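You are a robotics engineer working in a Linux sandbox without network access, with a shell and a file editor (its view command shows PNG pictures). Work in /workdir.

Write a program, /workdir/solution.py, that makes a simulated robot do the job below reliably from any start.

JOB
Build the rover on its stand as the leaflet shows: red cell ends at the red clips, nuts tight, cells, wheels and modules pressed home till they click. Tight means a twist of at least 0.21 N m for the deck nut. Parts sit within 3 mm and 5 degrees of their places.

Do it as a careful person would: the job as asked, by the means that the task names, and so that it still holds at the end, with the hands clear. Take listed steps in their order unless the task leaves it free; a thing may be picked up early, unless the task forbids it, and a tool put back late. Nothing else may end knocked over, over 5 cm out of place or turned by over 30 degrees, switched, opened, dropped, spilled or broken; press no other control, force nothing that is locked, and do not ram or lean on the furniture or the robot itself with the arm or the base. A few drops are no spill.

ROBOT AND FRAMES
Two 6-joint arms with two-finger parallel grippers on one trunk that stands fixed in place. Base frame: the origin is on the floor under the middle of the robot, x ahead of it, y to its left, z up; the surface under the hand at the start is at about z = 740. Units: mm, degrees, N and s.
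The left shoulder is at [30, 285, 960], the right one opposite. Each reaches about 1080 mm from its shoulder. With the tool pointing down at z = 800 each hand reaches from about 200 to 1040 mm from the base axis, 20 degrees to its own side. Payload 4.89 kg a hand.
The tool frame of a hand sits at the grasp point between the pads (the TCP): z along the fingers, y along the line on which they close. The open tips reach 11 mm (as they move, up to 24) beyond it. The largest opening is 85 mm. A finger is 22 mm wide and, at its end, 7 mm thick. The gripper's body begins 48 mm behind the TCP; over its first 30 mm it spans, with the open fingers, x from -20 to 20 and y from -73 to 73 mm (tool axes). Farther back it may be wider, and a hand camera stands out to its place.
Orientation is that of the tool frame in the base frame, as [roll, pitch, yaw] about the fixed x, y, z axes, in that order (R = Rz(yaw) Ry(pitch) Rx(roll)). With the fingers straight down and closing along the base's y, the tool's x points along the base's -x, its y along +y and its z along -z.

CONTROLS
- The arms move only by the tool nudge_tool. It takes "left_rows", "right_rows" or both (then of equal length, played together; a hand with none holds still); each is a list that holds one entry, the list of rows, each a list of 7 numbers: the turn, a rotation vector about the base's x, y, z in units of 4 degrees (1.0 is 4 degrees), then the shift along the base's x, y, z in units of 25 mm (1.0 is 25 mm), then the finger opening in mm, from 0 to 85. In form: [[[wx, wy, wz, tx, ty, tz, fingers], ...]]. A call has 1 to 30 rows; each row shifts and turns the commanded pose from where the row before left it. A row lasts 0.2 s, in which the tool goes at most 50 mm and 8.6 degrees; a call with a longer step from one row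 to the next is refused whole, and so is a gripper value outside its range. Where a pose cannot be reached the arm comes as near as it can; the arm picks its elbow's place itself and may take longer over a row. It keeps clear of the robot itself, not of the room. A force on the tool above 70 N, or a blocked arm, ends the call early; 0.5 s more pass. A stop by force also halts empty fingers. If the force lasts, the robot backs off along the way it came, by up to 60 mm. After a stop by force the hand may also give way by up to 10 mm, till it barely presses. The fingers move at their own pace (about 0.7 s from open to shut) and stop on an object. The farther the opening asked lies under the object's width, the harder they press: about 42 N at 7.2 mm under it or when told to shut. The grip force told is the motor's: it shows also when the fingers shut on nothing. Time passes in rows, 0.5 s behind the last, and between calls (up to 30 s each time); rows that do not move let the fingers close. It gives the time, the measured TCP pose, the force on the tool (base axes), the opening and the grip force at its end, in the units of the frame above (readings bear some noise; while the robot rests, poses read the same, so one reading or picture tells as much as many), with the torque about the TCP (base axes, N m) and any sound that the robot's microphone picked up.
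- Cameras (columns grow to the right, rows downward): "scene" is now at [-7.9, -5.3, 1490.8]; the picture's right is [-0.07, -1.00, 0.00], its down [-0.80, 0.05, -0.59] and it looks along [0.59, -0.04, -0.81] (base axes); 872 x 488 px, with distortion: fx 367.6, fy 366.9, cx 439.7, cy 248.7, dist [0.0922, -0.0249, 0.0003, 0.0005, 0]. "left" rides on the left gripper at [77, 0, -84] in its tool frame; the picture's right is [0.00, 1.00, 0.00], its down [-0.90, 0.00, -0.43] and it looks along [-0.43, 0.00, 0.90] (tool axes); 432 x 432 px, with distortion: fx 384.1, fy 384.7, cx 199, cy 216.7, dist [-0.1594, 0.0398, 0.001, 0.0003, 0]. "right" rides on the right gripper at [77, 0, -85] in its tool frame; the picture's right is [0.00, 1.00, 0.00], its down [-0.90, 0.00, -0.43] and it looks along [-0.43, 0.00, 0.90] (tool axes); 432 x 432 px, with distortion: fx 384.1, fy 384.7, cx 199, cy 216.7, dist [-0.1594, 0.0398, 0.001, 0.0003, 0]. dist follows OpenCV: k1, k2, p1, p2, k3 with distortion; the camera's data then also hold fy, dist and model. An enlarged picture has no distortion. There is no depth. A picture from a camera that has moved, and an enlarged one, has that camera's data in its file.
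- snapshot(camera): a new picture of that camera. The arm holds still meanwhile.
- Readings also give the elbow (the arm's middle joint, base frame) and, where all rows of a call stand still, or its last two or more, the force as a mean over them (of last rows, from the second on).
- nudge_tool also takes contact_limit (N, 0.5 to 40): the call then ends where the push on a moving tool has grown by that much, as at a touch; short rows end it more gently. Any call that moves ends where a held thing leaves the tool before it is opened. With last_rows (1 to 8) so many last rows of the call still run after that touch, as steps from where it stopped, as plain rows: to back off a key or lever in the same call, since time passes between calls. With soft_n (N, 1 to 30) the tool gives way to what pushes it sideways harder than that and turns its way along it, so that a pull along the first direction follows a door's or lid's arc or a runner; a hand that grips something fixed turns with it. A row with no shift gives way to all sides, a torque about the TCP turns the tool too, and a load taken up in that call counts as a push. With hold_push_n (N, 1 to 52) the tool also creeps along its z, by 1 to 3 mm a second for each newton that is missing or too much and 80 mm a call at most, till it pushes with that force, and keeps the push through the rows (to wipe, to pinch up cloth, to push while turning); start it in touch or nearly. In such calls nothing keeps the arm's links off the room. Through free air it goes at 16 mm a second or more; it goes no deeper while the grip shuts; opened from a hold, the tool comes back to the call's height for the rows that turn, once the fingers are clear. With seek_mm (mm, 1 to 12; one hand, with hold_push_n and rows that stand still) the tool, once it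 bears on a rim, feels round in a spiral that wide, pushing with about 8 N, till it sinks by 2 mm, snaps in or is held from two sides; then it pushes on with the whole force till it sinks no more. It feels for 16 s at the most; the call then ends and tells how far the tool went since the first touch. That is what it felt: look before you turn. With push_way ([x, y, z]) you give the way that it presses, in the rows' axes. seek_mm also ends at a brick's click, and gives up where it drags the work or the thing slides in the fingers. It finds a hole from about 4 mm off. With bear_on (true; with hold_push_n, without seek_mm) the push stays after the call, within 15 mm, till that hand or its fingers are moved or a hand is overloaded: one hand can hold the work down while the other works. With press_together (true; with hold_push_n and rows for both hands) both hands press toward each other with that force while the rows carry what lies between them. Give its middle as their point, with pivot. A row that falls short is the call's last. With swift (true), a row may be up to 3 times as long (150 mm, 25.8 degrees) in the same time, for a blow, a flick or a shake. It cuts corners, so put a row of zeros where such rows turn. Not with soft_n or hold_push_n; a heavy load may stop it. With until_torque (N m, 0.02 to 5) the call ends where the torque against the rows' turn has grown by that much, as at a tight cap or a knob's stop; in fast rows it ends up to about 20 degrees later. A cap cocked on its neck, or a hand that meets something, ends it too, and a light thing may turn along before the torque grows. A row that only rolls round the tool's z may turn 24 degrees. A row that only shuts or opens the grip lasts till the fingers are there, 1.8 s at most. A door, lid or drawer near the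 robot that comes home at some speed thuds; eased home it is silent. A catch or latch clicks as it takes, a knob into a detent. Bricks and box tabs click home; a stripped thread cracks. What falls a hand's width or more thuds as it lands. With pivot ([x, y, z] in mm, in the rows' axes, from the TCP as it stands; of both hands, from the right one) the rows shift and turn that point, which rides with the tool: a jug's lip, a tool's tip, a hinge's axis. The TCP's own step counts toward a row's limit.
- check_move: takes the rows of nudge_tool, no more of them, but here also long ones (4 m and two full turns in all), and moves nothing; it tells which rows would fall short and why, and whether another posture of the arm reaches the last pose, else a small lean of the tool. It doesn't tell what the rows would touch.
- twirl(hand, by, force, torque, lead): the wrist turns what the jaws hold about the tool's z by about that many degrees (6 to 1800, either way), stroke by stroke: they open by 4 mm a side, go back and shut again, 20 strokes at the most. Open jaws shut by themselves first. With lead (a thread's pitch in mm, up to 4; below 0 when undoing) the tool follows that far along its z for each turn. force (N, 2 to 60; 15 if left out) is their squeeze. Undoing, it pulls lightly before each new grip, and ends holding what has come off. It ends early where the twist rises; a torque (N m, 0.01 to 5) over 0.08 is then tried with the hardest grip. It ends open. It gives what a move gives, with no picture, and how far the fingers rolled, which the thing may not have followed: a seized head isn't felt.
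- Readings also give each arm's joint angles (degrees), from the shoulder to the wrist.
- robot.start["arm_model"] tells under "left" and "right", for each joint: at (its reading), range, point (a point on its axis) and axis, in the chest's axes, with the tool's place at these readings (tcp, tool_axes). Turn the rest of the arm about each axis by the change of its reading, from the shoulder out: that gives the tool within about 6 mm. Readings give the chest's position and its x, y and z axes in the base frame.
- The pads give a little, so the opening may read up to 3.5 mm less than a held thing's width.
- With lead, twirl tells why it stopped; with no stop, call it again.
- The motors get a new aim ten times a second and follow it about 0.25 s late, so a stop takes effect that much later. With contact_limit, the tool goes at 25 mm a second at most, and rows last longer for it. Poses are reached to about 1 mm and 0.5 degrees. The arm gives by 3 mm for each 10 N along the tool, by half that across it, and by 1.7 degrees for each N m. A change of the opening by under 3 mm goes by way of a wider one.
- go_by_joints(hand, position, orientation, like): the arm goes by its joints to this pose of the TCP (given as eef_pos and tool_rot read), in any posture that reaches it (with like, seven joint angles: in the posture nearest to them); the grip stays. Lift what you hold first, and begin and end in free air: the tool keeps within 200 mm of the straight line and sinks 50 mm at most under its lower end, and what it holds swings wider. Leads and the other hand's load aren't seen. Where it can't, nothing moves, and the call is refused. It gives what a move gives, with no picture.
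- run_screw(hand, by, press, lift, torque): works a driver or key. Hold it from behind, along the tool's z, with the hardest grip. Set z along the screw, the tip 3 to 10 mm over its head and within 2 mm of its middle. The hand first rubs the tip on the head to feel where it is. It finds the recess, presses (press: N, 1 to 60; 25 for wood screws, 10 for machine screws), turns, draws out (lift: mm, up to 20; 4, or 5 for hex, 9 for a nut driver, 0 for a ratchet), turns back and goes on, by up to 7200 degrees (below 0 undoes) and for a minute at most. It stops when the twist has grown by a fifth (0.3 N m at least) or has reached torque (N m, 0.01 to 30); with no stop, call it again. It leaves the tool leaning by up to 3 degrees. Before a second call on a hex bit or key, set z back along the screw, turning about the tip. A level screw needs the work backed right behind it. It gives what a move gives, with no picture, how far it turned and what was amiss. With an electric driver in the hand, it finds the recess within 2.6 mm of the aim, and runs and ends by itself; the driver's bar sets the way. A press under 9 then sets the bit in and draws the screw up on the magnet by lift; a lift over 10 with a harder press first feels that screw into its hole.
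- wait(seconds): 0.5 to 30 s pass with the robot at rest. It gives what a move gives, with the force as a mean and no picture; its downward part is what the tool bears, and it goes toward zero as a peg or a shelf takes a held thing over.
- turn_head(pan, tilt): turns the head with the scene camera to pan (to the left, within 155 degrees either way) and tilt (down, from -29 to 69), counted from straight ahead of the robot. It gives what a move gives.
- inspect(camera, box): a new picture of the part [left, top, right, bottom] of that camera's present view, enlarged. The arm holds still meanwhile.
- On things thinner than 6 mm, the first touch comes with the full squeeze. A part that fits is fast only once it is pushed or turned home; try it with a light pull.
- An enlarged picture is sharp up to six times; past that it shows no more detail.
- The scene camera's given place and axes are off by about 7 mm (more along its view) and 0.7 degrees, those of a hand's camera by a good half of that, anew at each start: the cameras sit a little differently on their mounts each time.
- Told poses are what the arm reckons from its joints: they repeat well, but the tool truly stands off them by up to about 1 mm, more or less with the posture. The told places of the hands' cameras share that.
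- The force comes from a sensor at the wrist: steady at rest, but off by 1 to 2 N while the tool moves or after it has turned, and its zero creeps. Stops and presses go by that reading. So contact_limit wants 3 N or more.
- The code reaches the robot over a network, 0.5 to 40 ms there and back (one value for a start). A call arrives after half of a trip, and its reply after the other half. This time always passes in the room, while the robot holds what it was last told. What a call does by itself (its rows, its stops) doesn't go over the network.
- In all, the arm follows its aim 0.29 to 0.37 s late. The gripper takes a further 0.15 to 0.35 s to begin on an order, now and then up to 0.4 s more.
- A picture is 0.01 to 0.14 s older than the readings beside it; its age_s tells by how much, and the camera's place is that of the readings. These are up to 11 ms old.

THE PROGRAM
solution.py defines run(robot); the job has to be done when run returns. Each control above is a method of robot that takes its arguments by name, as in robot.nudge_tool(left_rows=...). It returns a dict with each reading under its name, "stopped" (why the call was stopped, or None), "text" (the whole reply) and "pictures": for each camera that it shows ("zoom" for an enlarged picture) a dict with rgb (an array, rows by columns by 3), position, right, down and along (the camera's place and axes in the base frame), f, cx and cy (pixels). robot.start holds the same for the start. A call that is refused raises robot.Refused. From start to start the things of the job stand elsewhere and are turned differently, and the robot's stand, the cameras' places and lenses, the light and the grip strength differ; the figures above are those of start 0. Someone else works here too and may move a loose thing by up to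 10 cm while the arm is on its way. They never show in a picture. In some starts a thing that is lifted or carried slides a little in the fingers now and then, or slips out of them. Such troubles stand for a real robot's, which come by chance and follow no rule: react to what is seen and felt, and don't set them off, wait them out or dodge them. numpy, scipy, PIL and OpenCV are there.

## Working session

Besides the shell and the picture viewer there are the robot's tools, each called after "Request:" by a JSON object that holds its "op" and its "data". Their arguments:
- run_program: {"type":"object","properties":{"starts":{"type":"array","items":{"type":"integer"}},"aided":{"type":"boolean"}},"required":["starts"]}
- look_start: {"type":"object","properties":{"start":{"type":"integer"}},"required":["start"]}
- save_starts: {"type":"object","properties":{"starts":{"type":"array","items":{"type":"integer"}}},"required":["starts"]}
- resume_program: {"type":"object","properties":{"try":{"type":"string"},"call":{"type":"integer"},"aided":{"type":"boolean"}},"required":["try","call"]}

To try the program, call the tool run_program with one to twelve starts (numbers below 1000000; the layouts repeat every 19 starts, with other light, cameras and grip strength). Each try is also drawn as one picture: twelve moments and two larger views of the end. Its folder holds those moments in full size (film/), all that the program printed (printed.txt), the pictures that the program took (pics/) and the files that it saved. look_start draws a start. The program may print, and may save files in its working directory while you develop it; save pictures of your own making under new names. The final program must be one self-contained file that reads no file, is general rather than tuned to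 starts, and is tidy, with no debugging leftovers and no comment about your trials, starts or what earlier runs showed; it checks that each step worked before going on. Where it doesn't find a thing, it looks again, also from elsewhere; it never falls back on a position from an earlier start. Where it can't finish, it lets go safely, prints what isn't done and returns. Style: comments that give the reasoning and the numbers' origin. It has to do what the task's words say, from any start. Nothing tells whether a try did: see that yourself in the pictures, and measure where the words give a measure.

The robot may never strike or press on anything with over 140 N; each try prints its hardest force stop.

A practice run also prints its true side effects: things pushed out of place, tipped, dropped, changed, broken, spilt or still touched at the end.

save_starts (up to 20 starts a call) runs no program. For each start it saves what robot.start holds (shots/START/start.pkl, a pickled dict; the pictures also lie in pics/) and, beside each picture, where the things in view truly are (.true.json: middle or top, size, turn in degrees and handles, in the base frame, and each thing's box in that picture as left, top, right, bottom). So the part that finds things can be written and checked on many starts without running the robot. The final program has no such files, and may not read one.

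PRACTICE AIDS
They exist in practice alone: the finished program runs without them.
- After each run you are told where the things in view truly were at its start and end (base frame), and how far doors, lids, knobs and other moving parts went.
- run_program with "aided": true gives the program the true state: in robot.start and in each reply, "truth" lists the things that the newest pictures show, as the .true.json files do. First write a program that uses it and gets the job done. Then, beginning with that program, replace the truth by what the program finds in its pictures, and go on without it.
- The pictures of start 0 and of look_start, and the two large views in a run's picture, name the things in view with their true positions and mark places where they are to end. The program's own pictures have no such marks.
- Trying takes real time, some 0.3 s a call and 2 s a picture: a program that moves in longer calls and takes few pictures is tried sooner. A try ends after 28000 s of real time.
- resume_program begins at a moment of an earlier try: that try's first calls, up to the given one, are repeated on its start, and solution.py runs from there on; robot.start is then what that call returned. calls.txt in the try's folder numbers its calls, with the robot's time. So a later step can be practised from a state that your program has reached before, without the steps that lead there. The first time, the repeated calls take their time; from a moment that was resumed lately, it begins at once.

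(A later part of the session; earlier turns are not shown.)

```bash
cd /workdir && sed -n 291,551p src/60_build.py; cat dev/debug.py dev/load.py dev/lg.sh
```

```text
        """The loose parts that a part coming to this place would hit, or that a wheel would wall in."""
        swept = sum(place.kind.solid.at(place.short(place.pose, back)) for back in (0, place.travel))
        return [part for part in self.bench.loose if self.laid_out.count(part) < 2
                and gap(swept, part.kind, part.pose) < (20 if place.kind is WHEEL else 2)]

    def make_room(self, kind):
        """No part of this kind can go straight to its place: lay one out, or else one that is in its way."""
        parts = self.bench.parts(kind)
        if self.lay_out(parts + [other for other in self.bench.loose for part in parts
                                 if other.kind is not kind and gap(other.solid(), kind, part.pose) < 35]):
            return
        for part in parts:                              # it may have been seen wrongly from afar
            self.examine(part, np.roll((0, 60, -60, 120, -120), len(self.failed)))
        self.failed.append((None, np.eye(4)))
        raise Trouble(f'there is no way to grasp the {kind.name}')

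    # ---- handling

    def take(self, plan):
        """Look at the part from just above it and grasp it; give the plan as it was carried out."""
        arm, part = plan.arm, plan.part
        self.failed.append((arm, plan.pick))
        if grazing(part.middle() - (plan.hover @ arm.camera)[:3, 3]) and not part.examined:
            self.use(arm)
            if not self.examine(part):
                raise Trouble(f'the {part.kind.name} is not where it was')
        self.use(arm)
        for _ in range(4):
            self.travel(arm, plan.hover, plan.opening)
            view = arm.look()
            if not self.bench.measure(view, part):
                raise Trouble(f'the {part.kind.name} is not where it was')
            for other in list(self.bench.loose):
                if other is not part and gap(other.solid(), part.kind, part.pose) < 45:
                    self.bench.measure(view, other)
            self.bench.search([view])
            plan = Planner(self.bench, part, self.failed[:-1]).plan(plan.place, [arm], hovering=True)
            if not plan:
                raise Trouble(f'the {part.kind.name} cannot be grasped as it lies')
            if turned(plan.hover, arm.pose) < 8 and np.linalg.norm(plan.hover[:3, 3] - arm.pose[:3, 3]) < 12:
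                break
        else:
            self.travel(arm, plan.hover, plan.opening)
        if arm.opening != plan.opening:
            arm.grip(plan.opening)
        arm.trim(plan.hover, 0.4)
        if arm.feel(plan.pick, step=3) and np.linalg.norm(arm.pose[:3, 3] - plan.pick[:3, 3]) > 2:
            raise Trouble(f'something is in the way to the {part.kind.name}')
        # The pads centre the part and square it up; only the other errors of the hand's pose stay.
        hand = twisted(plan.pick, twist_between(plan.pick, arm.pose) * (0, 1, 0, 1, 0, 1))
        arm.grip(plan.width - 10)
        if not plan.fits(arm.width):
            raise Trouble(f'the {part.kind.name} is not in the fingers')
        self.bench.loose.remove(part)
        arm.load, self.held = Part(part.kind, inverse(hand) @ part.pose), plan
        if plan.slide.any():
            arm.line(shifted(arm.pose, plan.slide), 6)
        return plan

    def let_go(self, arm):
        """Open a little and draw the fingers back; give the pose in which the part was left."""
        pose, arm.load = arm.pose @ arm.load.pose, None
        arm.grip(arm.width + PLAY)
        arm.line(backed(arm.pose, HOVER), 8)
        return pose

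    def lay(self, arm, pose):
        """Set the load down with the hand at about that pose; a touch tells the height."""
        self.travel(arm, shifted(pose, 14 * EZ))
        arm.feel(shifted(pose, -3 * EZ), step=1.5)
        part, left = self.held.part, self.let_go(arm)
        sunk = min(0, gap(FLOOR.at(self.bench.rover), part.kind, left))         # the arm gave way by that much
        part.pose, part.examined = shifted(left, -sunk * EZ), False
        self.bench.loose.append(part)
        self.bench.measure(arm.look(), part)

    def sight(self, arm):
        """Measure the load in the fingers and the rover in one picture, so that the camera's errors cancel.

        Give the rover's pose as it is seen.
        """
        view, load, built = arm.look(), arm.load, self.bench.built().at(self.bench.rover)
        kind, taken, shaded = load.kind, arm.pose @ load.pose, view.lenient(0.5)
        shaded.set_mat(MAT.at(self.bench.rover))
        # How deep it sits is known from the grasp far better than one picture can tell.
        spread = stiffness_of(load.pose, kind, (0.5, 2, 0.7, 1.5, 0.7, 0.2))
        best = Part(kind, *settle([shaded], kind, taken, built, spread, (3, 2, 1.5, 1, 0.7, 0.5)))
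        if best.score < LIKELY or np.linalg.norm(best.middle() - apply(taken, kind.middle)) > 1.6 or turned(best.pose, taken) > 3:
            # It has slid: downward most likely, and it may have swivelled between the pads.
            closing, found = arm.pose[:3, 1], [Part(kind, best.pose, 0.85 * best.score)]
            level = frame(arm.pose[:3, 3] + fingertip(arm.width) * arm.pose[:3, 2],
                          np.array([unit(np.cross(closing, EZ)), closing, EZ]).T)
            for drop, swivel in itertools.product((0, 4, 8), (0, -15, 15)):
                guess = frame(-drop * EZ, turn(swivel * EY)) @ inverse(level) @ taken
                spread = stiffness_of(guess, kind, (1, 10, 1, 1, 0.7, 3))
                found.append(Part(kind, *settle([shaded], kind, level @ guess, built, spread, (4, 3, 2, 1.5, 1, 0.7, 0.5))))
            best = max(found, key=lambda part: part.score)
        if best.score < FAINT:
            raise Trouble(f'the {kind.name} is not seen in the fingers')
        load.pose, load.score = inverse(arm.pose) @ best.pose, best.score
        for reach in (4, 16):
            rover = self.bench.follow_rover([view], best.solid(), reach)
            if rover is not None:
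                return rover
        raise Trouble('the rover is not where it was')

    def insert(self, arm, place, put):
        """Bring the load home from just short of its place; give whether it may be let go."""
        def short():
            return (put[:3, 3] - arm.pose[:3, 3]) @ place.way

        arm.trim(place.short(put, place.travel - 2))
        arm.clicked = False
        arm.feel(place.short(put, -1), step=1.2)
        if place.catch:
            if short() > (place.catch if place.kind is NUT else 1.5):
                arm.press(place.way, 8, seek_mm=4)
            return short() < place.catch
        arm.press(place.way, PUSH)
        if not arm.clicked:
            arm.press(place.way, PUSH, seek_mm=4)
            arm.press(place.way, PUSH + 5 * (place.kind is not WHEEL and not arm.clicked))
        return arm.clicked

    def inspect(self, arm, part):
        """Measure a part just fitted; give it as it really sits, in the base frame, and whether that is right."""
        kind, views = part.kind, [arm.look()]
        for again in (True, False):
            self.bench.follow_rover(views[-1:], part.solid().at(self.bench.rover), 4)
            wanted, built = self.bench.rover @ part.pose, self.bench.built().at(self.bench.rover)
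            # Its stud or pocket holds it sideways; what can go wrong is its height and its tilt.
            spread = stiffness_of(part.pose, kind, (5, 5, 2, 0.5, 0.5, 3))
            seen = Part(kind, *settle([view.lenient() for view in views], kind, wanted, built, spread, (5, 4, 2.5, 1.5, 1, 0.7)))
            rise = (apply(seen.pose, kind.skin) - apply(wanted, kind.skin))[:, 2].max()
            right = seen.score > FAINT and rise < 2.5 + kind.radius / 50
            if right or not again:
                return seen, right
            views += self.peer(apply(wanted, kind.middle), 170, (60, -60, 0))

    def tighten(self, arm, nut):
        """Run the held nut down its stud till it lies on the deck and takes the twist."""
        spot, arm.load = (arm.pose @ arm.load.pose)[:2, 3], None
        arm.grip(arm.width + PLAY)
        # With their tips at the nut's middle, the open fingers pass over the deck's peg and header.
        level = (self.bench.rover @ nut.pose)[2, 3]
        down = frame((*spot, level + fingertip(28)), upright(arm.pose))
        arm.trim(shifted(down, THREAD * EZ))
        for _ in range(3):
            stopped = None
            for _ in range(5):                          # a call does two or three of the thread's six turns
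                left = (arm.pose[2, 3] - down[2, 3] + 1.5) / PITCH * 360
                if not stopped and left > 60:
                    stopped = arm.call('twirl', hand=arm.side, by=min(1800, left), lead=PITCH, torque=TIGHT)['stopped']
            arm.opening = arm.width
            arm.line(backed(arm.pose, HOVER), 8)
            seen, right = self.inspect(arm, nut)
            if right and 'twist' in str(stopped):
                return
            if seen.score < FAINT:
                self.bench.lose(seen)
                raise Trouble('the nut is not on its stud')
            self.use(arm)
            self.travel(arm, shifted(down, EZ * max(0.5, seen.pose[2, 3] - level)), opening=40)
        self.faults.append('a nut is not tight')        # it can't be lifted off again, so go on without it

    def leave(self, arm, part):
        """Let go of a part that does not click, and see that it has gone all the way down."""
        self.let_go(arm)
        if part.kind is MOTOR:
            # One end may have stayed up on the pocket's wall, which a touch shows better than a picture.
            right = self.touch(arm, apply(self.bench.rover @ part.pose, (0, 0, 0)) + 10 * EZ, 9) < 2
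            if right:
                return
            arm.grip(36)
        seen, right = self.inspect(arm, part)
        if part.kind is MOTOR or not right:
            self.bench.loose.append(seen)
            raise Trouble(f'the {part.kind.name} does not sit right')

    def seat(self, plan, place):
        """Fit the load in a place of the rover."""
        arm, kind, target = plan.arm, place.kind, place.pose @ plan.turn
        start = plan.place.short(plan.put, place.travel)
        for _ in range(3):
            # A wheel in front of its shaft would hide the rover, so it is sighted from higher up.
            self.travel(arm, shifted(start, EZ * LOOKOUT * (kind is WHEEL)))
            rover = self.sight(arm)
            there, put = place.at(rover), rover @ target @ inverse(arm.load.pose)
            if turned(put, plan.put) > 5 and Planner(self.bench, plan.part).entry(plan.width, there, put) < 0.5:
                raise Trouble(f'the {kind.name} sits too crooked in the fingers')
            if self.insert(arm, there, put):
                break
            start = there.short(put, place.travel)
            arm.line(start, 4)
        else:
            raise Trouble(f'the {kind.name} does not go home')
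        part = Part(kind, place.pose)
        if kind is NUT:
            self.tighten(arm, part)
        elif place.catch:
            self.leave(arm, part)
        else:
            self.let_go(arm)
        self.bench.fitted.append(part)

    def recover(self):
        """After a mishap: set down what the hand still holds, and draw it back."""
        arm = self.arms[0]
        arm.grip(arm.opening)                           # empty fingers close now
        if arm.load and self.held.fits(arm.width):
            return self.lay(arm, shifted(self.held.pick, self.held.slide))
        if arm.load:
            self.bench.lose(Part(arm.load.kind, arm.pose @ arm.load.pose))
            arm.load = None
        arm.grip(max(arm.opening, arm.width + PLAY))
        if arm.pose[2, 3] < self.bench.rover[2, 3] + 80:
            arm.line(backed(arm.pose, HOVER), 8)

    def mount(self, place):
        """Find a part for this place and fit it, going about it anew after each mishap."""
        kind, self.failed = place.kind, []
        for attempt in range(ATTEMPTS):
            try:
                if attempt:
                    self.recover()
                self.gather(kind)
                if not self.bench.parts(kind):
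                    break
                there = place.at(self.bench.rover)
                plan = self.choose(there)
                first = [part for part in self.in_the_way(there) if not plan or part is not plan.part]
                if plan and plan.cost > AWKWARD and plan.part not in self.laid_out:
                    first.append(plan.part)
                if self.lay_out(first):
                    continue
                if plan:
                    return self.seat(self.take(plan), place)
                self.make_room(kind)
            except Trouble as trouble:
                print(f'{kind.name}: {trouble}')
        raise Trouble(f'no {kind.name} could be fitted')

    def build(self):
        todo = places()
        try:
            self.prepare()
            while todo:
                self.mount(todo[0])
                todo.pop(0)
            print('The rover is built' + ''.join(f', but {fault}' for fault in self.faults) + '.')
        except (Trouble, self.robot.Refused) as trouble:
            print(f'Giving up: {trouble}.  Not done:', ', '.join(place.kind.name for place in todo))
        for step in ([self.recover] if todo and self.bench else []) + [self.raise_hands]:
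            try:
                step()
            except (Trouble, self.robot.Refused) as trouble:
                print(f'While clearing the hands: {trouble}')


def run(robot):
    Builder(robot).build()


# ======================= development hooks (not part of the final program)
import pickle, time, traceback, sys
np.set_printoptions(precision=2, suppress=True, linewidth=200, legacy='1.25')
_B, _views, _t0, _calls, _truth, _print = [None], [], time.time(), [0], [None], print
def log(*a):
    b = _B[0]
    _print(f'[{b.readings["time_s"]:.0f} {time.time()-_t0:.0f}s c{_calls[0]}]', *[round(x, 2) if isinstance(x, float) else x for x in a], flush=True)
_notes = []
def print(*a): log('PRINT', *a); _notes.append(' '.join(map(str, a))[:110])
def fmt(T): return f"{T[:3,3]} r{turn_vector(T[:3,:3])}"
def _extra(reply):
    return ' | '.join(x for x in reply['text'].split('\n') if x and not x.startswith(('left_','right_','chest','head','time_s','left j','right j','truth')))
_call = Arm.call
_goal = [None]
def call(self, control, **kw):
    r = _call(self, control, **kw); e = _extra(r)
    if e or r['stopped'] or 'hold_push_n' in kw:
        st = 'TOUCH' if 'as much as was asked' in str(r['stopped']) else str(r['stopped']).split('; the commanded')[0]
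        off = '' if _goal[0] is None else f'off {self.pose[:3,3] - _goal[0][:3,3]}'
        log('   ', control[:5], *[f'{k[:4]}={v}' for k, v in kw.items() if 'rows' not in k and k not in ('push_way', 'hand')], off, 'F', self.force, 'w', self.width, st, '::', e.replace(str(r['stopped']), '')[:300])
    return r
Arm.call = call
def _snap():
    b = _B[0].bench
    return b and dict(rover=b.rover, leaflet=b.leaflet, loose=[(p.kind.name, p.pose, p.score) for p in b.loose], fitted=[(p.kind.name, p.pose) for p in b.fitted])
def _keep(v, tag, **more):
    _views.append(dict(tag=tag, view=v, before=_snap(), truth=_truth[0], **more)); return v
_look = Arm.look
def look(self):
    return _keep(_look(self), sys._getframe(1).f_code.co_name, side=self.side, tool=self.pose, width=self.width, gains=self.gains, load=self.load and (self.load.kind.name, self.load.pose))
Arm.look = look
_zoom = Builder.zoom
Builder.zoom = lambda self, *a: _keep(_zoom(self, *a), 'scene', gains=self.scene_gains)
def _wrap(cls, name, show):
    f = getattr(cls, name)
    def g(self, *a, **k):
        pre = show(self, a, None, None); t = time.time()
        r = f(self, *a, **k); show(self, a, (r, time.time() - t), pre); return r
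    setattr(cls, name, g)
def _m(self, a, r, pre):
    if r is None: return a[1].pose
    log(f'  v{len(_views)-1} measure', a[1].kind.name, r[0], a[1].score, 'at', apply(inverse(self.rover), a[1].middle()).round(1), 'moved', (a[1].middle() - apply(pre, a[1].kind.middle)).round(1), 'tipped', a[1].tipped())
    _views[-1].setdefault('fits', []).append((a[1].kind.name, a[1].pose))
_wrap(Bench, 'measure', _m)
def _p(self, a, r, pre):
    if r is None: return
    P = r[0]; yaw = lambda T: round(np.degrees(np.arctan2(-T[1,0], -T[0,0])))
    log(f'  plan {self.part.kind.name} {r[1]:.1f}s', P and f'cost {P.cost:.1f} {P.arm.side} w{P.width} o{P.opening} lean {lean(P.pick):.0f}/{lean(P.put):.0f} yaw {yaw(P.pick)}/{yaw(P.put)} mid {apply(inverse(P.pick), self.part.middle()).round(0)} slide {P.slide.round(0)}')
_wrap(Planner, 'plan', _p)
def _s(self, a, r, pre):
    arm = a[0]
    if r is None: return arm.load.pose, self.bench.rover
    k = arm.load.kind
    log(f'  v{len(_views)-1} sight', k.name, 'w', arm.width, 'score', arm.load.score, 'load moved', (apply(arm.load.pose, k.middle) - apply(pre[0], k.middle)).round(2), 'turned', turn_vector(arm.load.pose[:3,:3] @ pre[0][:3,:3].T).round(1), 'rover', twist_between(pre[1], self.bench.rover)[2:5].round(2))
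    _views[-1]['fits'] = [(k.name, arm.pose @ arm.load.pose)]; _views[-1]['rover'] = self.bench.rover
_wrap(Builder, 'sight', _s)
def _i(self, a, r, pre):
    _goal[0] = a[2] if r is None else None
    if r: log('  insert', a[1].kind.name, r[0], 'off', a[0].pose[:3,3] - a[2][:3,3])
_wrap(Builder, 'insert', _i)
def _c(self, a, r, pre):
    if r is None: return
    seen, right = r[0]; t = twist_between(self.bench.rover @ a[1].pose, seen.pose)
    log(f'  v{len(_views)-1} inspect', seen.kind.name, right, seen.score, t.round(1)); _views[-1]['fits'] = [(seen.kind.name, seen.pose)]; _views[-1]['rover'] = self.bench.rover
_wrap(Builder, 'inspect', _c)
_wrap(Builder, 'touch', lambda self, a, r, pre: r and log('  touch rise', r[0]))
_wrap(Builder, 'mount', lambda self, a, r, pre: r or log('====', a[0].kind.name))
_cal = calibrate
def calibrate(*a, **k):
    r = _cal(*a, **k); log('  calibrate', len(a[0]), fmt(r[0]), 'mount', fmt(r[1]), r[2]); return r
def _f(self, a, r, pre):
    if r is None: return len(self.loose)
    missing = [k.name for k in KINDS if self.missing(k)]
    if missing or self.loose[pre:]:
        log(f'  v{len(_views)-1} search {r[1]:.1f}s', *[f'{p.kind.name} {p.score:.2f}{apply(inverse(self.rover), p.middle()).round().astype(int)}' + ('T' if p.tipped() > 45 else '') for p in self.loose[pre:]], 'MISSING', missing)
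        _views[-1].setdefault('fits', []).extend((p.kind.name, p.pose) for p in self.loose[pre:])
_wrap(Bench, 'search', _f)
_init = Builder.__init__
def init(self, robot):
    class Counting:
        def __getattr__(s, name):
            x = getattr(robot, name)
            if not callable(x) or name == 'Refused': return x
            def f(**k):
                _calls[0] += 1; r = x(**k); _truth[0] = r.get('truth'); return r
            return f
    _B[0] = self; _init(self, Counting())
Builder.__init__ = init
_run = run
def run(robot):
    try:
        _run(robot)
        if _B[0].bench: _B[0].zoom(_B[0].bench.rover[:3, 3], (-125, 110), (-90, 90), (-20, 60))
    except Exception: traceback.print_exc(file=sys.stdout); _notes.append(traceback.format_exc()[-300:])
    for d in _views:
        v = d.pop('view'); d.update(rgb=v.raw, told=v.told, pose=v.pose, f=v.f, centre=v.centre)
    pickle.dump(_views, open('views.pkl', 'wb'))
    log('end')
    _print(' ' * 3000); _print(*_notes[-8:], sep='\n')
import glob, pickle, sys, time, json
sys.path.insert(0,'/workdir/dev')
for f in sorted(glob.glob('/workdir/src/*.py')): exec(compile(open(f).read(), f, 'exec'))
from view import sheet
np.set_printoptions(precision=2, suppress=True, linewidth=170, legacy="1.25")
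def overlay(view, solid, others=None, k=2, reach=1.0, alledges=False):
    im = cv2.resize(view.raw, None, fx=k, fy=k, interpolation=cv2.INTER_CUBIC)
    def dot(p,c): cv2.circle(im, tuple(int(round(x*16)) for x in (p+.5)*k-.5), 14, c, -1, cv2.LINE_AA, 4)
    if alledges:
        P,_,_ = solid.edges(view.eye, 3/view.scale(solid.poses[0,:3,3])); px = view.project(P)
        vis = solid.cast(view.eye, view.rays(px))[0] > np.linalg.norm(P-view.eye,axis=1)-.6
        for p in px[vis]: dot(p,(255,255,0))
        return im
    o = Outline(view, solid, reach, others)
    for p,a in zip(o.pixels,o.agreement()): dot(p, (0,255,0) if a>.3 else (255,0,255))
    return im
def fmt(T): return f"{T[:3,3]} r{turn_vector(T[:3,:3])}"
KIND={k.name:k for k in KINDS}
def log(*a): print(*a)
def view_of(d):
    T=d['told']; v=View(dict(right=T[:3,0],down=T[:3,1],along=T[:3,2],position=T[:3,3],f=d['f'],cx=d['centre'][0],cy=d['centre'][1],rgb=d['rgb']),inverse(T)@d['pose'],d['gains'],fingers(np.clip(d['width'],0,85)).at(d['tool']) if 'tool' in d else None)
    return v
def bench_from(d):
    s=d['before']; b=Bench(s['rover'],s['leaflet']); b.loose=[Part(KIND[n],p,c) for n,p,c in s['loose']]; b.fitted=[Part(KIND[n],p) for n,p in s['fitted']]; return b
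def views_of(run): return pickle.load(open(glob.glob(f'/workdir/runs/{run}*/views.pkl')[0],'rb'))
def crop(v,S,c,r,oth=None,size=150):
    px=patch(v,c,r,size/r); im=sample(v.raw,px).copy(); k=(px[0,1,0]-px[0,0,0])
    if S is not None:
        o=Outline(v,S,1,oth)
        for p,a in zip((o.pixels-px[0,0])/k,o.agreement()): cv2.circle(im,tuple(int(x) for x in p.round()),2,(0,255,0) if a>.3 else (255,0,255),-1)
    return im
#!/bin/sh
cat /workdir/runs/$1*/printed.txt | grep -v "^ *$" | sed "s/  */ /g"
```

```bash
cd /workdir && dev/lg.sh 013_start40 | grep -v "plan \|calibrate" | cut -c1-210 | sed -n 1,175p
```

```text
[52 93s c22] nudge cont=4 F [-0.2 -0.1 0.6] w 0.0 TOUCH :: 
[53 95s c23] touch rise -0.38
[81 178s c34] v13 search 25.0s deck 0.56[ 102 -271 -17] motor 0.58[-136 162 -21] motor 0.54[ -79 -163 -22] motor 0.54[-81 163 -21] motor 0.54[-135 -163 -22] cell 0.53[104 181 -22] cell 0.42[ 84 90 -22] controll
[81 178s c34] ==== spacer
[105 199s c36] v14 measure spacer True 0.37 at [-223.4 315.2 -31.2] moved [ 2.6 2.3 -0. ] tipped 0.16
[109 204s c38] v15 measure spacer True 0.74 at [ 31.6 204.6 -20.7] moved [ 1.8 0.5 -0.1] tipped 0.8
[123 220s c47] v16 sight spacer w 16.0 score 0.29 load moved [ 0.19 -0.02 0.01] turned [ 0. -0.4 0. ] rover [0.11 0.53 0.25]
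[137 235s c53] insert spacer True off [ 0.03 -0.04 -1.09]
[140 239s c56] v17 inspect spacer True 0.29 [-0.1 -2. -0. -0. 0.1 0.6]
[140 239s c56] ==== spacer
[154 257s c59] v18 measure spacer True 0.38 at [-223.2 315.2 -31.3] moved [-0.1 -0.3 -0. ] tipped 0.39
[172 276s c67] v19 sight spacer w 15.6 score 0.35 load moved [0.8 0.42 0.02] turned [ 0. -0.2 0. ] rover [0.01 0.19 0.56]
[186 301s c73] nudge cont=4 off [ 0.32 -0.32 0.22] F [0.1 0.7 0.9] w 15.6 TOUCH :: 
[186 301s c73] insert spacer True off [ 0.32 -0.32 0.22]
[195 320s c78] v21 inspect spacer True 0.24 [-0.2 0.2 -0. 0.3 -0.1 -0. ]
[195 320s c78] ==== cell
[198 328s c80] v22 measure cell True 0.62 at [ 85.9 88.7 -21.6] moved [ 2.3 -0.1 0.1] tipped 0.56
[198 329s c80] v22 measure cell True 0.56 at [105.9 180.4 -21.5] moved [ 1.7 1.3 -0. ] tipped 0.28
[212 363s c89] v23 sight cell w 17.7 score 0.61 load moved [ 0.46 -0.84 0.07] turned [-0. -0. -0.1] rover [-0.15 0.29 -0.54]
[220 395s c94] nudge cont=4 off [-0.12 -0.41 5.8 ] F [ 0.2 0.6 -1. ] w 17.7 TOUCH :: 
[222 405s c95] nudge hold=9 off [ 0.18 -0.31 0. ] F [-2. 2.3 6.6] w 17.7 None :: heard: snap
[223 409s c96] insert cell True off [ 0.18 -0.31 0. ]
[227 416s c98] ==== cell
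[234 426s c101] v24 measure cell True 0.6 at [104.3 180.1 -21.6] moved [-0.9 -1.1 -0.1] tipped 1.29
[250 465s c111] v25 sight cell w 18.0 score 0.7 load moved [ 0.26 0.5 -0.02] turned [-0. -0.1 0.3] rover [-0.1 -0.22 0.21]
[258 489s c116] nudge cont=4 off [-0.06 0.2 5.58] F [ 0.2 0.2 -1.1] w 17.7 TOUCH :: 
[260 500s c117] nudge hold=9 off [0.04 0.2 0.18] F [-1.7 1.7 6.8] w 17.7 None :: heard: snap
[261 505s c118] insert cell True off [0.04 0.2 0.18]
[265 512s c120] ==== line sensor
[276 527s c124] v26 measure line sensor True 0.52 at [-110.4 -91.6 -25.7] moved [-0.3 0.7 0.1] tipped 0.16
[276 528s c124] v26 measure motor True 0.61 at [ -81.2 -161.1 -20.9] moved [-0.8 2.3 0.6] tipped 0.79
[276 528s c124] v26 measure motor True 0.54 at [-135.5 -163.4 -21.7] moved [0. 0. 0.] tipped 0.28
[295 557s c134] v27 sight line sensor w 15.0 score 0.48 load moved [ 0.04 -0.22 0.04] turned [ 0. 1. -0.3] rover [-0.04 -0.32 -0.6 ]
[303 574s c139] nudge cont=4 off [ 0.28 0. -0.12] F [-1.3 -0.9 2.3] w 15.0 None :: heard: snap
[305 580s c140] nudge hold=9 off [ 0.38 0.1 -0.12] F [-1.8 -1.3 8.5] w 15.0 None :: 
[306 586s c141] insert line sensor True off [ 0.38 0. -0.12]
[310 591s c143] ==== motor
[314 601s c145] v28 measure motor True 0.7 at [-79.4 162.6 -21. ] moved [ 1.6 -0.6 0. ] tipped 0.2
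[314 602s c145] v28 measure motor True 0.67 at [-134.4 162.5 -21.2] moved [ 1.5 0.4 -0. ] tipped 0.47
[314 604s c145] v28 measure controller True 0.45 at [-64.4 85.3 -20.5] moved [1.6 0.3 0. ] tipped 0.86
[331 635s c155] v29 sight motor w 20.1 score 0.58 load moved [ 0.53 -0.28 0.28] turned [ 0. 1.4 -0.1] rover [-0.1 0.29 -0.33]
[339 648s c160] nudge cont=4 off [0.04 0.38 5.61] F [-0.3 0. 0.1] w 20.1 TOUCH :: 
[348 687s c161] nudge hold=8 seek=4 off [-1.06 1.58 0.21] F [ 1. -0.8 0.9] w 20.1 stopped in row 8 (right hand): it sank and bears again, or is held from two sides :: the right tool went since the first touch: 
[349 691s c162] insert motor True off [-1.06 1.58 0.21]
[355 703s c166] nudge cont=4 F [-0.3 -0.8 0.4] w 0.0 TOUCH :: 
[356 706s c167] touch rise 0.15
[356 706s c167] ==== motor
[363 717s c169] v30 measure motor True 0.63 at [-135.2 163.6 -21. ] moved [-0.2 1. 0.2] tipped 1.83
[363 717s c169] v30 measure controller True 0.45 at [-64.8 85.5 -20.5] moved [0. 0. 0.] tipped 0.86
[363 718s c169] v30 measure wheel True 0.56 at [-134.2 242.7 -23.2] moved [ 1.9 1.2 -0.2] tipped 0.69
[379 756s c179] v31 sight motor w 20.1 score 0.58 load moved [-0.34 0.13 -0.02] turned [-0.1 0.1 -0.1] rover [ 0.24 -0.56 1.05]
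[388 777s c184] nudge cont=4 off [-0.21 -0.28 1.07] F [0.1 0.5 0.4] w 20.1 TOUCH :: 
[388 777s c184] insert motor True off [-0.21 -0.28 1.07]
[394 791s c188] nudge cont=4 F [ 0.2 0.4 -0.1] w 0.0 TOUCH :: 
[395 794s c189] touch rise -0.26
[395 794s c189] ==== motor
[399 802s c191] v32 measure motor True 0.68 at [ -80.6 -161.9 -21.4] moved [ 0.3 -0.8 -0.5] tipped 0.37
[399 803s c191] v32 measure motor True 0.67 at [-135.2 -161.3 -20.9] moved [-0. 2. 0.8] tipped 0.96
[415 834s c201] v33 sight motor w 20.1 score 0.53 load moved [0.32 0.02 0.43] turned [ 0.1 2.4 -0.1] rover [ 0.7 0.01 -0.1 ]
[421 850s c206] nudge cont=4 off [ 0.23 -0.52 9.88] F [ 0. -0.3 0.4] w 20.1 TOUCH :: 
[426 872s c207] nudge hold=8 seek=4 off [-1.17 -1.42 4.78] F [0.6 0.3 1. ] w 20.1 stopped in row 8 (right hand): it sank and bears again, or is held from two sides :: the right tool went since the first touch: 
[427 877s c208] insert motor False off [-1.17 -1.32 4.78]
[431 892s c213] v34 sight motor w 20.1 score 0.51 load moved [ 0.11 -0.19 0.01] turned [ 0.1 0.1 -0.1] rover [-0.25 0.12 -0.37]
[440 911s c218] nudge cont=4 off [-0.23 -0.19 1.18] F [0.2 0. 0.7] w 20.1 TOUCH :: 
[440 911s c218] insert motor True off [-0.23 -0.19 1.18]
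[446 925s c222] nudge cont=4 F [0.3 0.7 1. ] w 0.0 TOUCH :: 
[447 928s c223] touch rise 0.05
[447 928s c223] ==== motor
[451 935s c225] v35 measure motor True 0.71 at [-136.8 -159.7 -21. ] moved [-0.2 0.1 -0.1] tipped 0.2
[458 947s c228] PRINT motor: the motor is not in the fingers
[469 965s c233] v36 measure motor False 0.71 at [-136.8 -159.7 -21. ] moved [0. 0. 0.] tipped 0.2
[469 965s c233] PRINT motor: the motor is not where it was
[478 980s c238] v37 search 0.3s motor 0.48[-138 -212 -22] MISSING []
[482 992s c240] v38 measure motor True 0.7 at [-137.6 -210.7 -21. ] moved [0.4 1.2 0.8] tipped 0.22
[482 993s c240] v38 measure wheel True 0.38 at [-218.9 -222.4 -27.3] moved [0.7 1.2 0.5] tipped 13.46
[498 1026s c250] v39 sight motor w 20.1 score 0.4 load moved [0.74 0.15 0.33] turned [ 0. 1.7 -0.1] rover [-0.29 0.02 -0.03]
[505 1050s c255] nudge cont=4 off [-0.22 -0.01 5.54] F [ 0.6 -0.5 0.5] w 20.1 TOUCH :: 
[515 1106s c256] nudge hold=8 seek=4 off [-1.32 -0.81 0.84] F [0.8 0. 0.8] w 20.1 stopped in row 8 (right hand): it sank and bears again, or is held from two sides :: the right tool went since the first touch: 
[516 1112s c257] insert motor True off [-1.32 -0.81 0.94]
[523 1132s c261] nudge cont=4 F [0.3 0.6 0.3] w 0.0 TOUCH :: 
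[525 1136s c262] touch rise -0.45
[525 1136s c262] ==== deck
[532 1152s c265] v40 measure deck True 0.73 at [ 98.3 -271.7 -16.5] moved [-2.2 0.2 0.8] tipped 0.06
[547 1182s c273] v41 sight deck w 54.1 score 0.59 load moved [ 0.01 -0.17 0.6 ] turned [ 0.1 -0.2 0.3] rover [-0.29 -0.92 -1.17]
[557 1201s c278] insert deck True off [0.46 0.21 0.31]
[560 1208s c281] v42 inspect deck True 0.64 [ 0.2 -0.2 -0.1 0.3 0. 0.7]
[560 1208s c281] ==== nut
[563 1212s c283] v43 measure nut True 0.79 at [ 25.6 -121.5 -24. ] moved [-0.9 -0.2 0.1] tipped 0.26
[563 1212s c283] v43 measure nut True 0.8 at [ 2.5 -184.4 -24.2] moved [-0.9 -0.1 0.1] tipped 0.39
[576 1233s c292] v44 sight nut w 27.5 score 0.44 load moved [-0.21 -0.08 0. ] turned [-0. -0.1 0. ] rover [ 0.04 0.01 -0.24]
[582 1246s c297] nudge cont=4 off [ 0.69 0.26 17.47] F [-0.3 0. -0.2] w 27.5 TOUCH :: 
[592 1295s c298] nudge hold=8 seek=4 off [-0.21 1.46 5.97] F [0.3 0. 0.8] w 25.8 stopped in row 8 (right hand): it sank and bears again, or is held from two sides :: the right tool went since the first touch: [
[594 1299s c299] insert nut True off [-0.11 1.46 5.97]
[664 1578s c305] twirl by=1800 lead=1.25 torq=0.3 F [-1.3 2.8 1. ] w 40.1 None :: fingers rolled: 1030.0 | strokes: 7
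[726 1838s c306] twirl by=1800 lead=1.25 torq=0.3 F [-1.5 2.1 1. ] w 39.1 None :: fingers rolled: 900.0 | strokes: 6
[762 1951s c307] twirl by=1416.4851104553563 lead=1.25 torq=0.3 F [ 0.7 -0.5 -0.6] w 39.1 the twist at the wrist rose to the torque asked for :: fingers rolled: 242.0 | strokes: 4 | stopped: 
[764 1955s c309] v45 inspect nut True 0.51 [ 1. -1.4 0. -0.1 -0.1 0.1]
[764 1955s c309] ==== nut
[767 1959s c311] v46 measure nut True 0.79 at [ 5.2 -184.9 -24.2] moved [-0.2 0.1 -0. ] tipped 0.24
[780 1990s c320] v47 sight nut w 27.9 score 0.54 load moved [-0.45 -0.24 -0.01] turned [-0.1 -0.5 -0. ] rover [0.03 0.01 0.03]
[788 2026s c325] nudge cont=4 off [ 0.17 -0.24 7.06] F [0.5 0.1 0.3] w 27.9 TOUCH :: 
[788 2026s c325] insert nut True off [ 0.17 -0.24 7.06]
[858 2249s c331] twirl by=1800 lead=1.25 torq=0.3 F [-1.3 2.1 1.1] w 42.2 None :: fingers rolled: 1030.0 | strokes: 7
[921 2373s c332] twirl by=1800 lead=1.25 torq=0.3 F [-2. 1.8 0.8] w 41.5 None :: fingers rolled: 900.0 | strokes: 6
[957 2436s c333] twirl by=1157.1972194311747 lead=1.25 torq=0.3 F [0.2 0.8 0.1] w 42.5 the twist at the wrist rose to the torque asked for :: fingers rolled: 268.0 | strokes: 4 | stopped: 
[959 2439s c335] v48 inspect nut True 0.5 [ 0.4 -1.6 0. -0.1 -0.2 -0.3]
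[959 2439s c335] ==== wheel
[969 2448s c339] v49 measure wheel True 0.47 at [-137. 240.5 -23. ] moved [-0.1 0. 0.1] tipped 0.6
[969 2448s c339] v49 measure sonar True 0.6 at [-55.4 241.9 -13.9] moved [0. 0. 0.] tipped 0.22
[986 2472s c348] v50 sight wheel w 56.1 score 0.56 load moved [0.16 0.37 0.06] turned [ 0. -1. 0.] rover [0.06 0.06 0.69]
[994 2493s c353] nudge cont=4 off [-0.12 11.31 -0.1 ] F [ 0.9 0.3 -0.1] w 56.1 TOUCH :: 
[996 2505s c354] nudge hold=9 off [ 0.18 -0.79 0. ] F [ 0.1 6. -0.2] w 56.1 None :: heard: snap
[997 2510s c355] insert wheel True off [ 0.18 -0.79 -0.1 ]
[1001 2518s c357] ==== wheel
[1004 2527s c359] v51 measure controller True 0.47 at [-65.5 83.7 -20.2] moved [-0.4 -0.2 0.3] tipped 0.53
[1024 2557s c367] nudge cont=4 F [ 0. -0.5 0.3] w 56.1 TOUCH :: 
[1028 2566s c370] v52 measure controller True 0.51 at [-139.5 179.7 -20.3] moved [-0. 0. -0.3] tipped 0.22
[1038 2578s c376] v53 measure wheel True 0.49 at [-119.3 363.1 -22.8] moved [ 2.5 1.6 -0. ] tipped 0.8
[1051 2606s c382] v54 sight wheel w 56.1 score 0.59 load moved [0.62 0.34 0.02] turned [-0. -0.4 -0. ] rover [-0.02 0.52 0.36]
[1066 2650s c388] nudge hold=9 off [ 0.04 -2.06 -0.2 ] F [-1.7 10.2 4. ] w 56.1 None :: heard: snap
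[1067 2653s c389] insert wheel True off [-0.06 -1.86 -0.3 ]
[1071 2658s c391] ==== wheel
[1080 2670s c395] v55 measure wheel True 0.48 at [-214.4 -229.8 -27.1] moved [-1.4 -1.1 0.2] tipped 15.52
[1096 2697s c404] v56 sight wheel w 56.1 score 0.48 load moved [ 0.65 -0.37 0.27] turned [-0. -3. -0.] rover [ 1.17 -0.03 -0.81]
[1105 2711s c409] nudge cont=4 off [ 0.07 -12.75 1.32] F [ 0. -0.2 0.6] w 56.1 TOUCH :: 
[1107 2721s c410] nudge hold=9 off [ 0.17 -4.65 1.22] F [ 0.6 -1.7 2.4] w 56.1 None :: 
[1111 2739s c412] nudge hold=9 seek=4 off [0.37 0.55 1.72] F [ 0.5 -2.7 0.7] w 56.1 stopped in row 8 (right hand): it sank and bears again, or is held from two sides :: the right tool went since the first touch
[1114 2754s c414] nudge hold=9 off [0.37 0.15 1.72] F [-0.5 -8.5 1.1] w 56.1 None :: 
[1115 2759s c415] insert wheel True off [0.47 0.05 1.82]
[1119 2767s c417] ==== wheel
[1128 2777s c422] v57 measure wheel True 0.41 at [-116.9 -364.5 -22.7] moved [-0.5 -0. 1.2] tipped 1.88
[1144 2805s c431] v58 sight wheel w 56.1 score 0.5 load moved [ 0.26 -0.2 2.25] turned [-0. 7.5 -0. ] rover [ 0.39 -0.25 0.12]
[1153 2823s c436] nudge cont=4 off [ 0.2 -11.39 -0.67] F [ 0. -0.8 -1.4] w 56.1 TOUCH :: 
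[1156 2832s c437] nudge hold=9 off [ -0.3 -10.09 -0.57] F [-2.2 -8.1 -2.3] w 56.1 None :: 
[1160 2854s c439] nudge hold=9 seek=4 off [-1.5 2.11 -1.27] F [-0.2 -0.5 -0.6] w 56.1 stopped in row 8 (right hand): it sank and bears again, or is held from two sides :: the right tool went since the first tou
[1164 2871s c441] nudge hold=9 off [-1.4 2.61 -0.97] F [-2.8 -8.8 -0.6] w 56.1 None :: 
[1165 2877s c442] insert wheel True off [-1.4 2.51 -1.07]
[1168 2884s c444] ==== controller
[1176 2896s c447] v59 measure controller True 0.47 at [-134.6 184.2 -20.5] moved [ 0.2 0.4 -0.2] tipped 0.47
[1192 2921s c457] v60 sight controller w 43.9 score 0.41 load moved [-0.05 0.11 -0.1 ] turned [ 0. -0.8 -0.2] rover [-1.31 0.28 0.33]
[1201 2935s c462] nudge cont=4 off [0.08 0.34 0.01] F [-1.4 1.4 3.2] w 43.9 None :: heard: snap
[1203 2940s c463] nudge hold=9 off [0.18 0.24 0.01] F [-1.3 1.6 7.2] w 43.9 None :: 
[1204 2944s c464] insert controller True off [0.08 0.24 0.01]
[1208 2951s c466] ==== beacon
[1216 2967s c469] v61 measure beacon True 0.45 at [-224. -309.7 -28.2] moved [-1.1 0.2 1.2] tipped 0.26
[1230 2995s c471] v62 measure beacon True 0.36 at [-223.8 -309.5 -28.1] moved [0.2 0.1 0.1] tipped 0.78
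[1242 3018s c475] v63 measure beacon True 0.47 at [-223.8 -309.5 -28.2] moved [ 0. 0.1 -0.1] tipped 0.04
[1266 3061s c485] nudge cont=4 F [ 0.3 -0.1 0.1] w 16.0 TOUCH :: 
[1270 3070s c488] v64 measure beacon True 0.52 at [-140. -140.2 -17.9] moved [-0.2 -0.5 -0.3] tipped 1.9
[1276 3081s c493] v65 measure beacon True 0.51 at [-140.4 -140.3 -18.2] moved [-0.4 -0.1 -0.2] tipped 0.23
[1292 3114s c503] v66 sight beacon w 16.0 score 0.25 load moved [ 0.52 -0.04 0.02] turned [-0. -0.6 0. ] rover [-0.14 -0.53 -0.31]
[1300 3133s c508] nudge cont=4 off [-0.81 0.04 1.24] F [ 0.2 -0.3 1.1] w 16.0 TOUCH :: heard: snap | 
[1302 3143s c509] nudge hold=9 off [-0.71 0.04 1.14] F [-1.5 -1. 7.3] w 16.0 None :: 
[1303 3147s c510] insert beacon True off [-0.71 0.04 1.24]
[1307 3156s c512] ==== sonar
[1316 3170s c515] v67 measure sonar True 0.47 at [-53.4 243.2 -13.9] moved [ 1.3 1.5 -0.1] tipped 0.21
[1334 3193s c525] v68 sight sonar w 45.9 score 0.46 load moved [-1.14 -0.02 -0.09] turned [-0. -1.2 0.1] rover [0.21 0.84 0.62]
[1341 3204s c530] nudge cont=4 off [ 0.74 -0.23 5.89] F [-0.2 0.1 -0.4] w 45.9 TOUCH :: 
[1343 3211s c531] nudge hold=9 off [ 0.14 0.07 -0.31] F [-2.2 1.7 9. ] w 45.9 None :: heard: snap
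[1344 3214s c532] insert sonar True off [ 0.14 0.07 -0.21]
[1348 3220s c534] PRINT The rover is built.
[1356 3229s c537] end
motor: the motor is not in the fingers
motor: the motor is not where it was
The rover is built.
```

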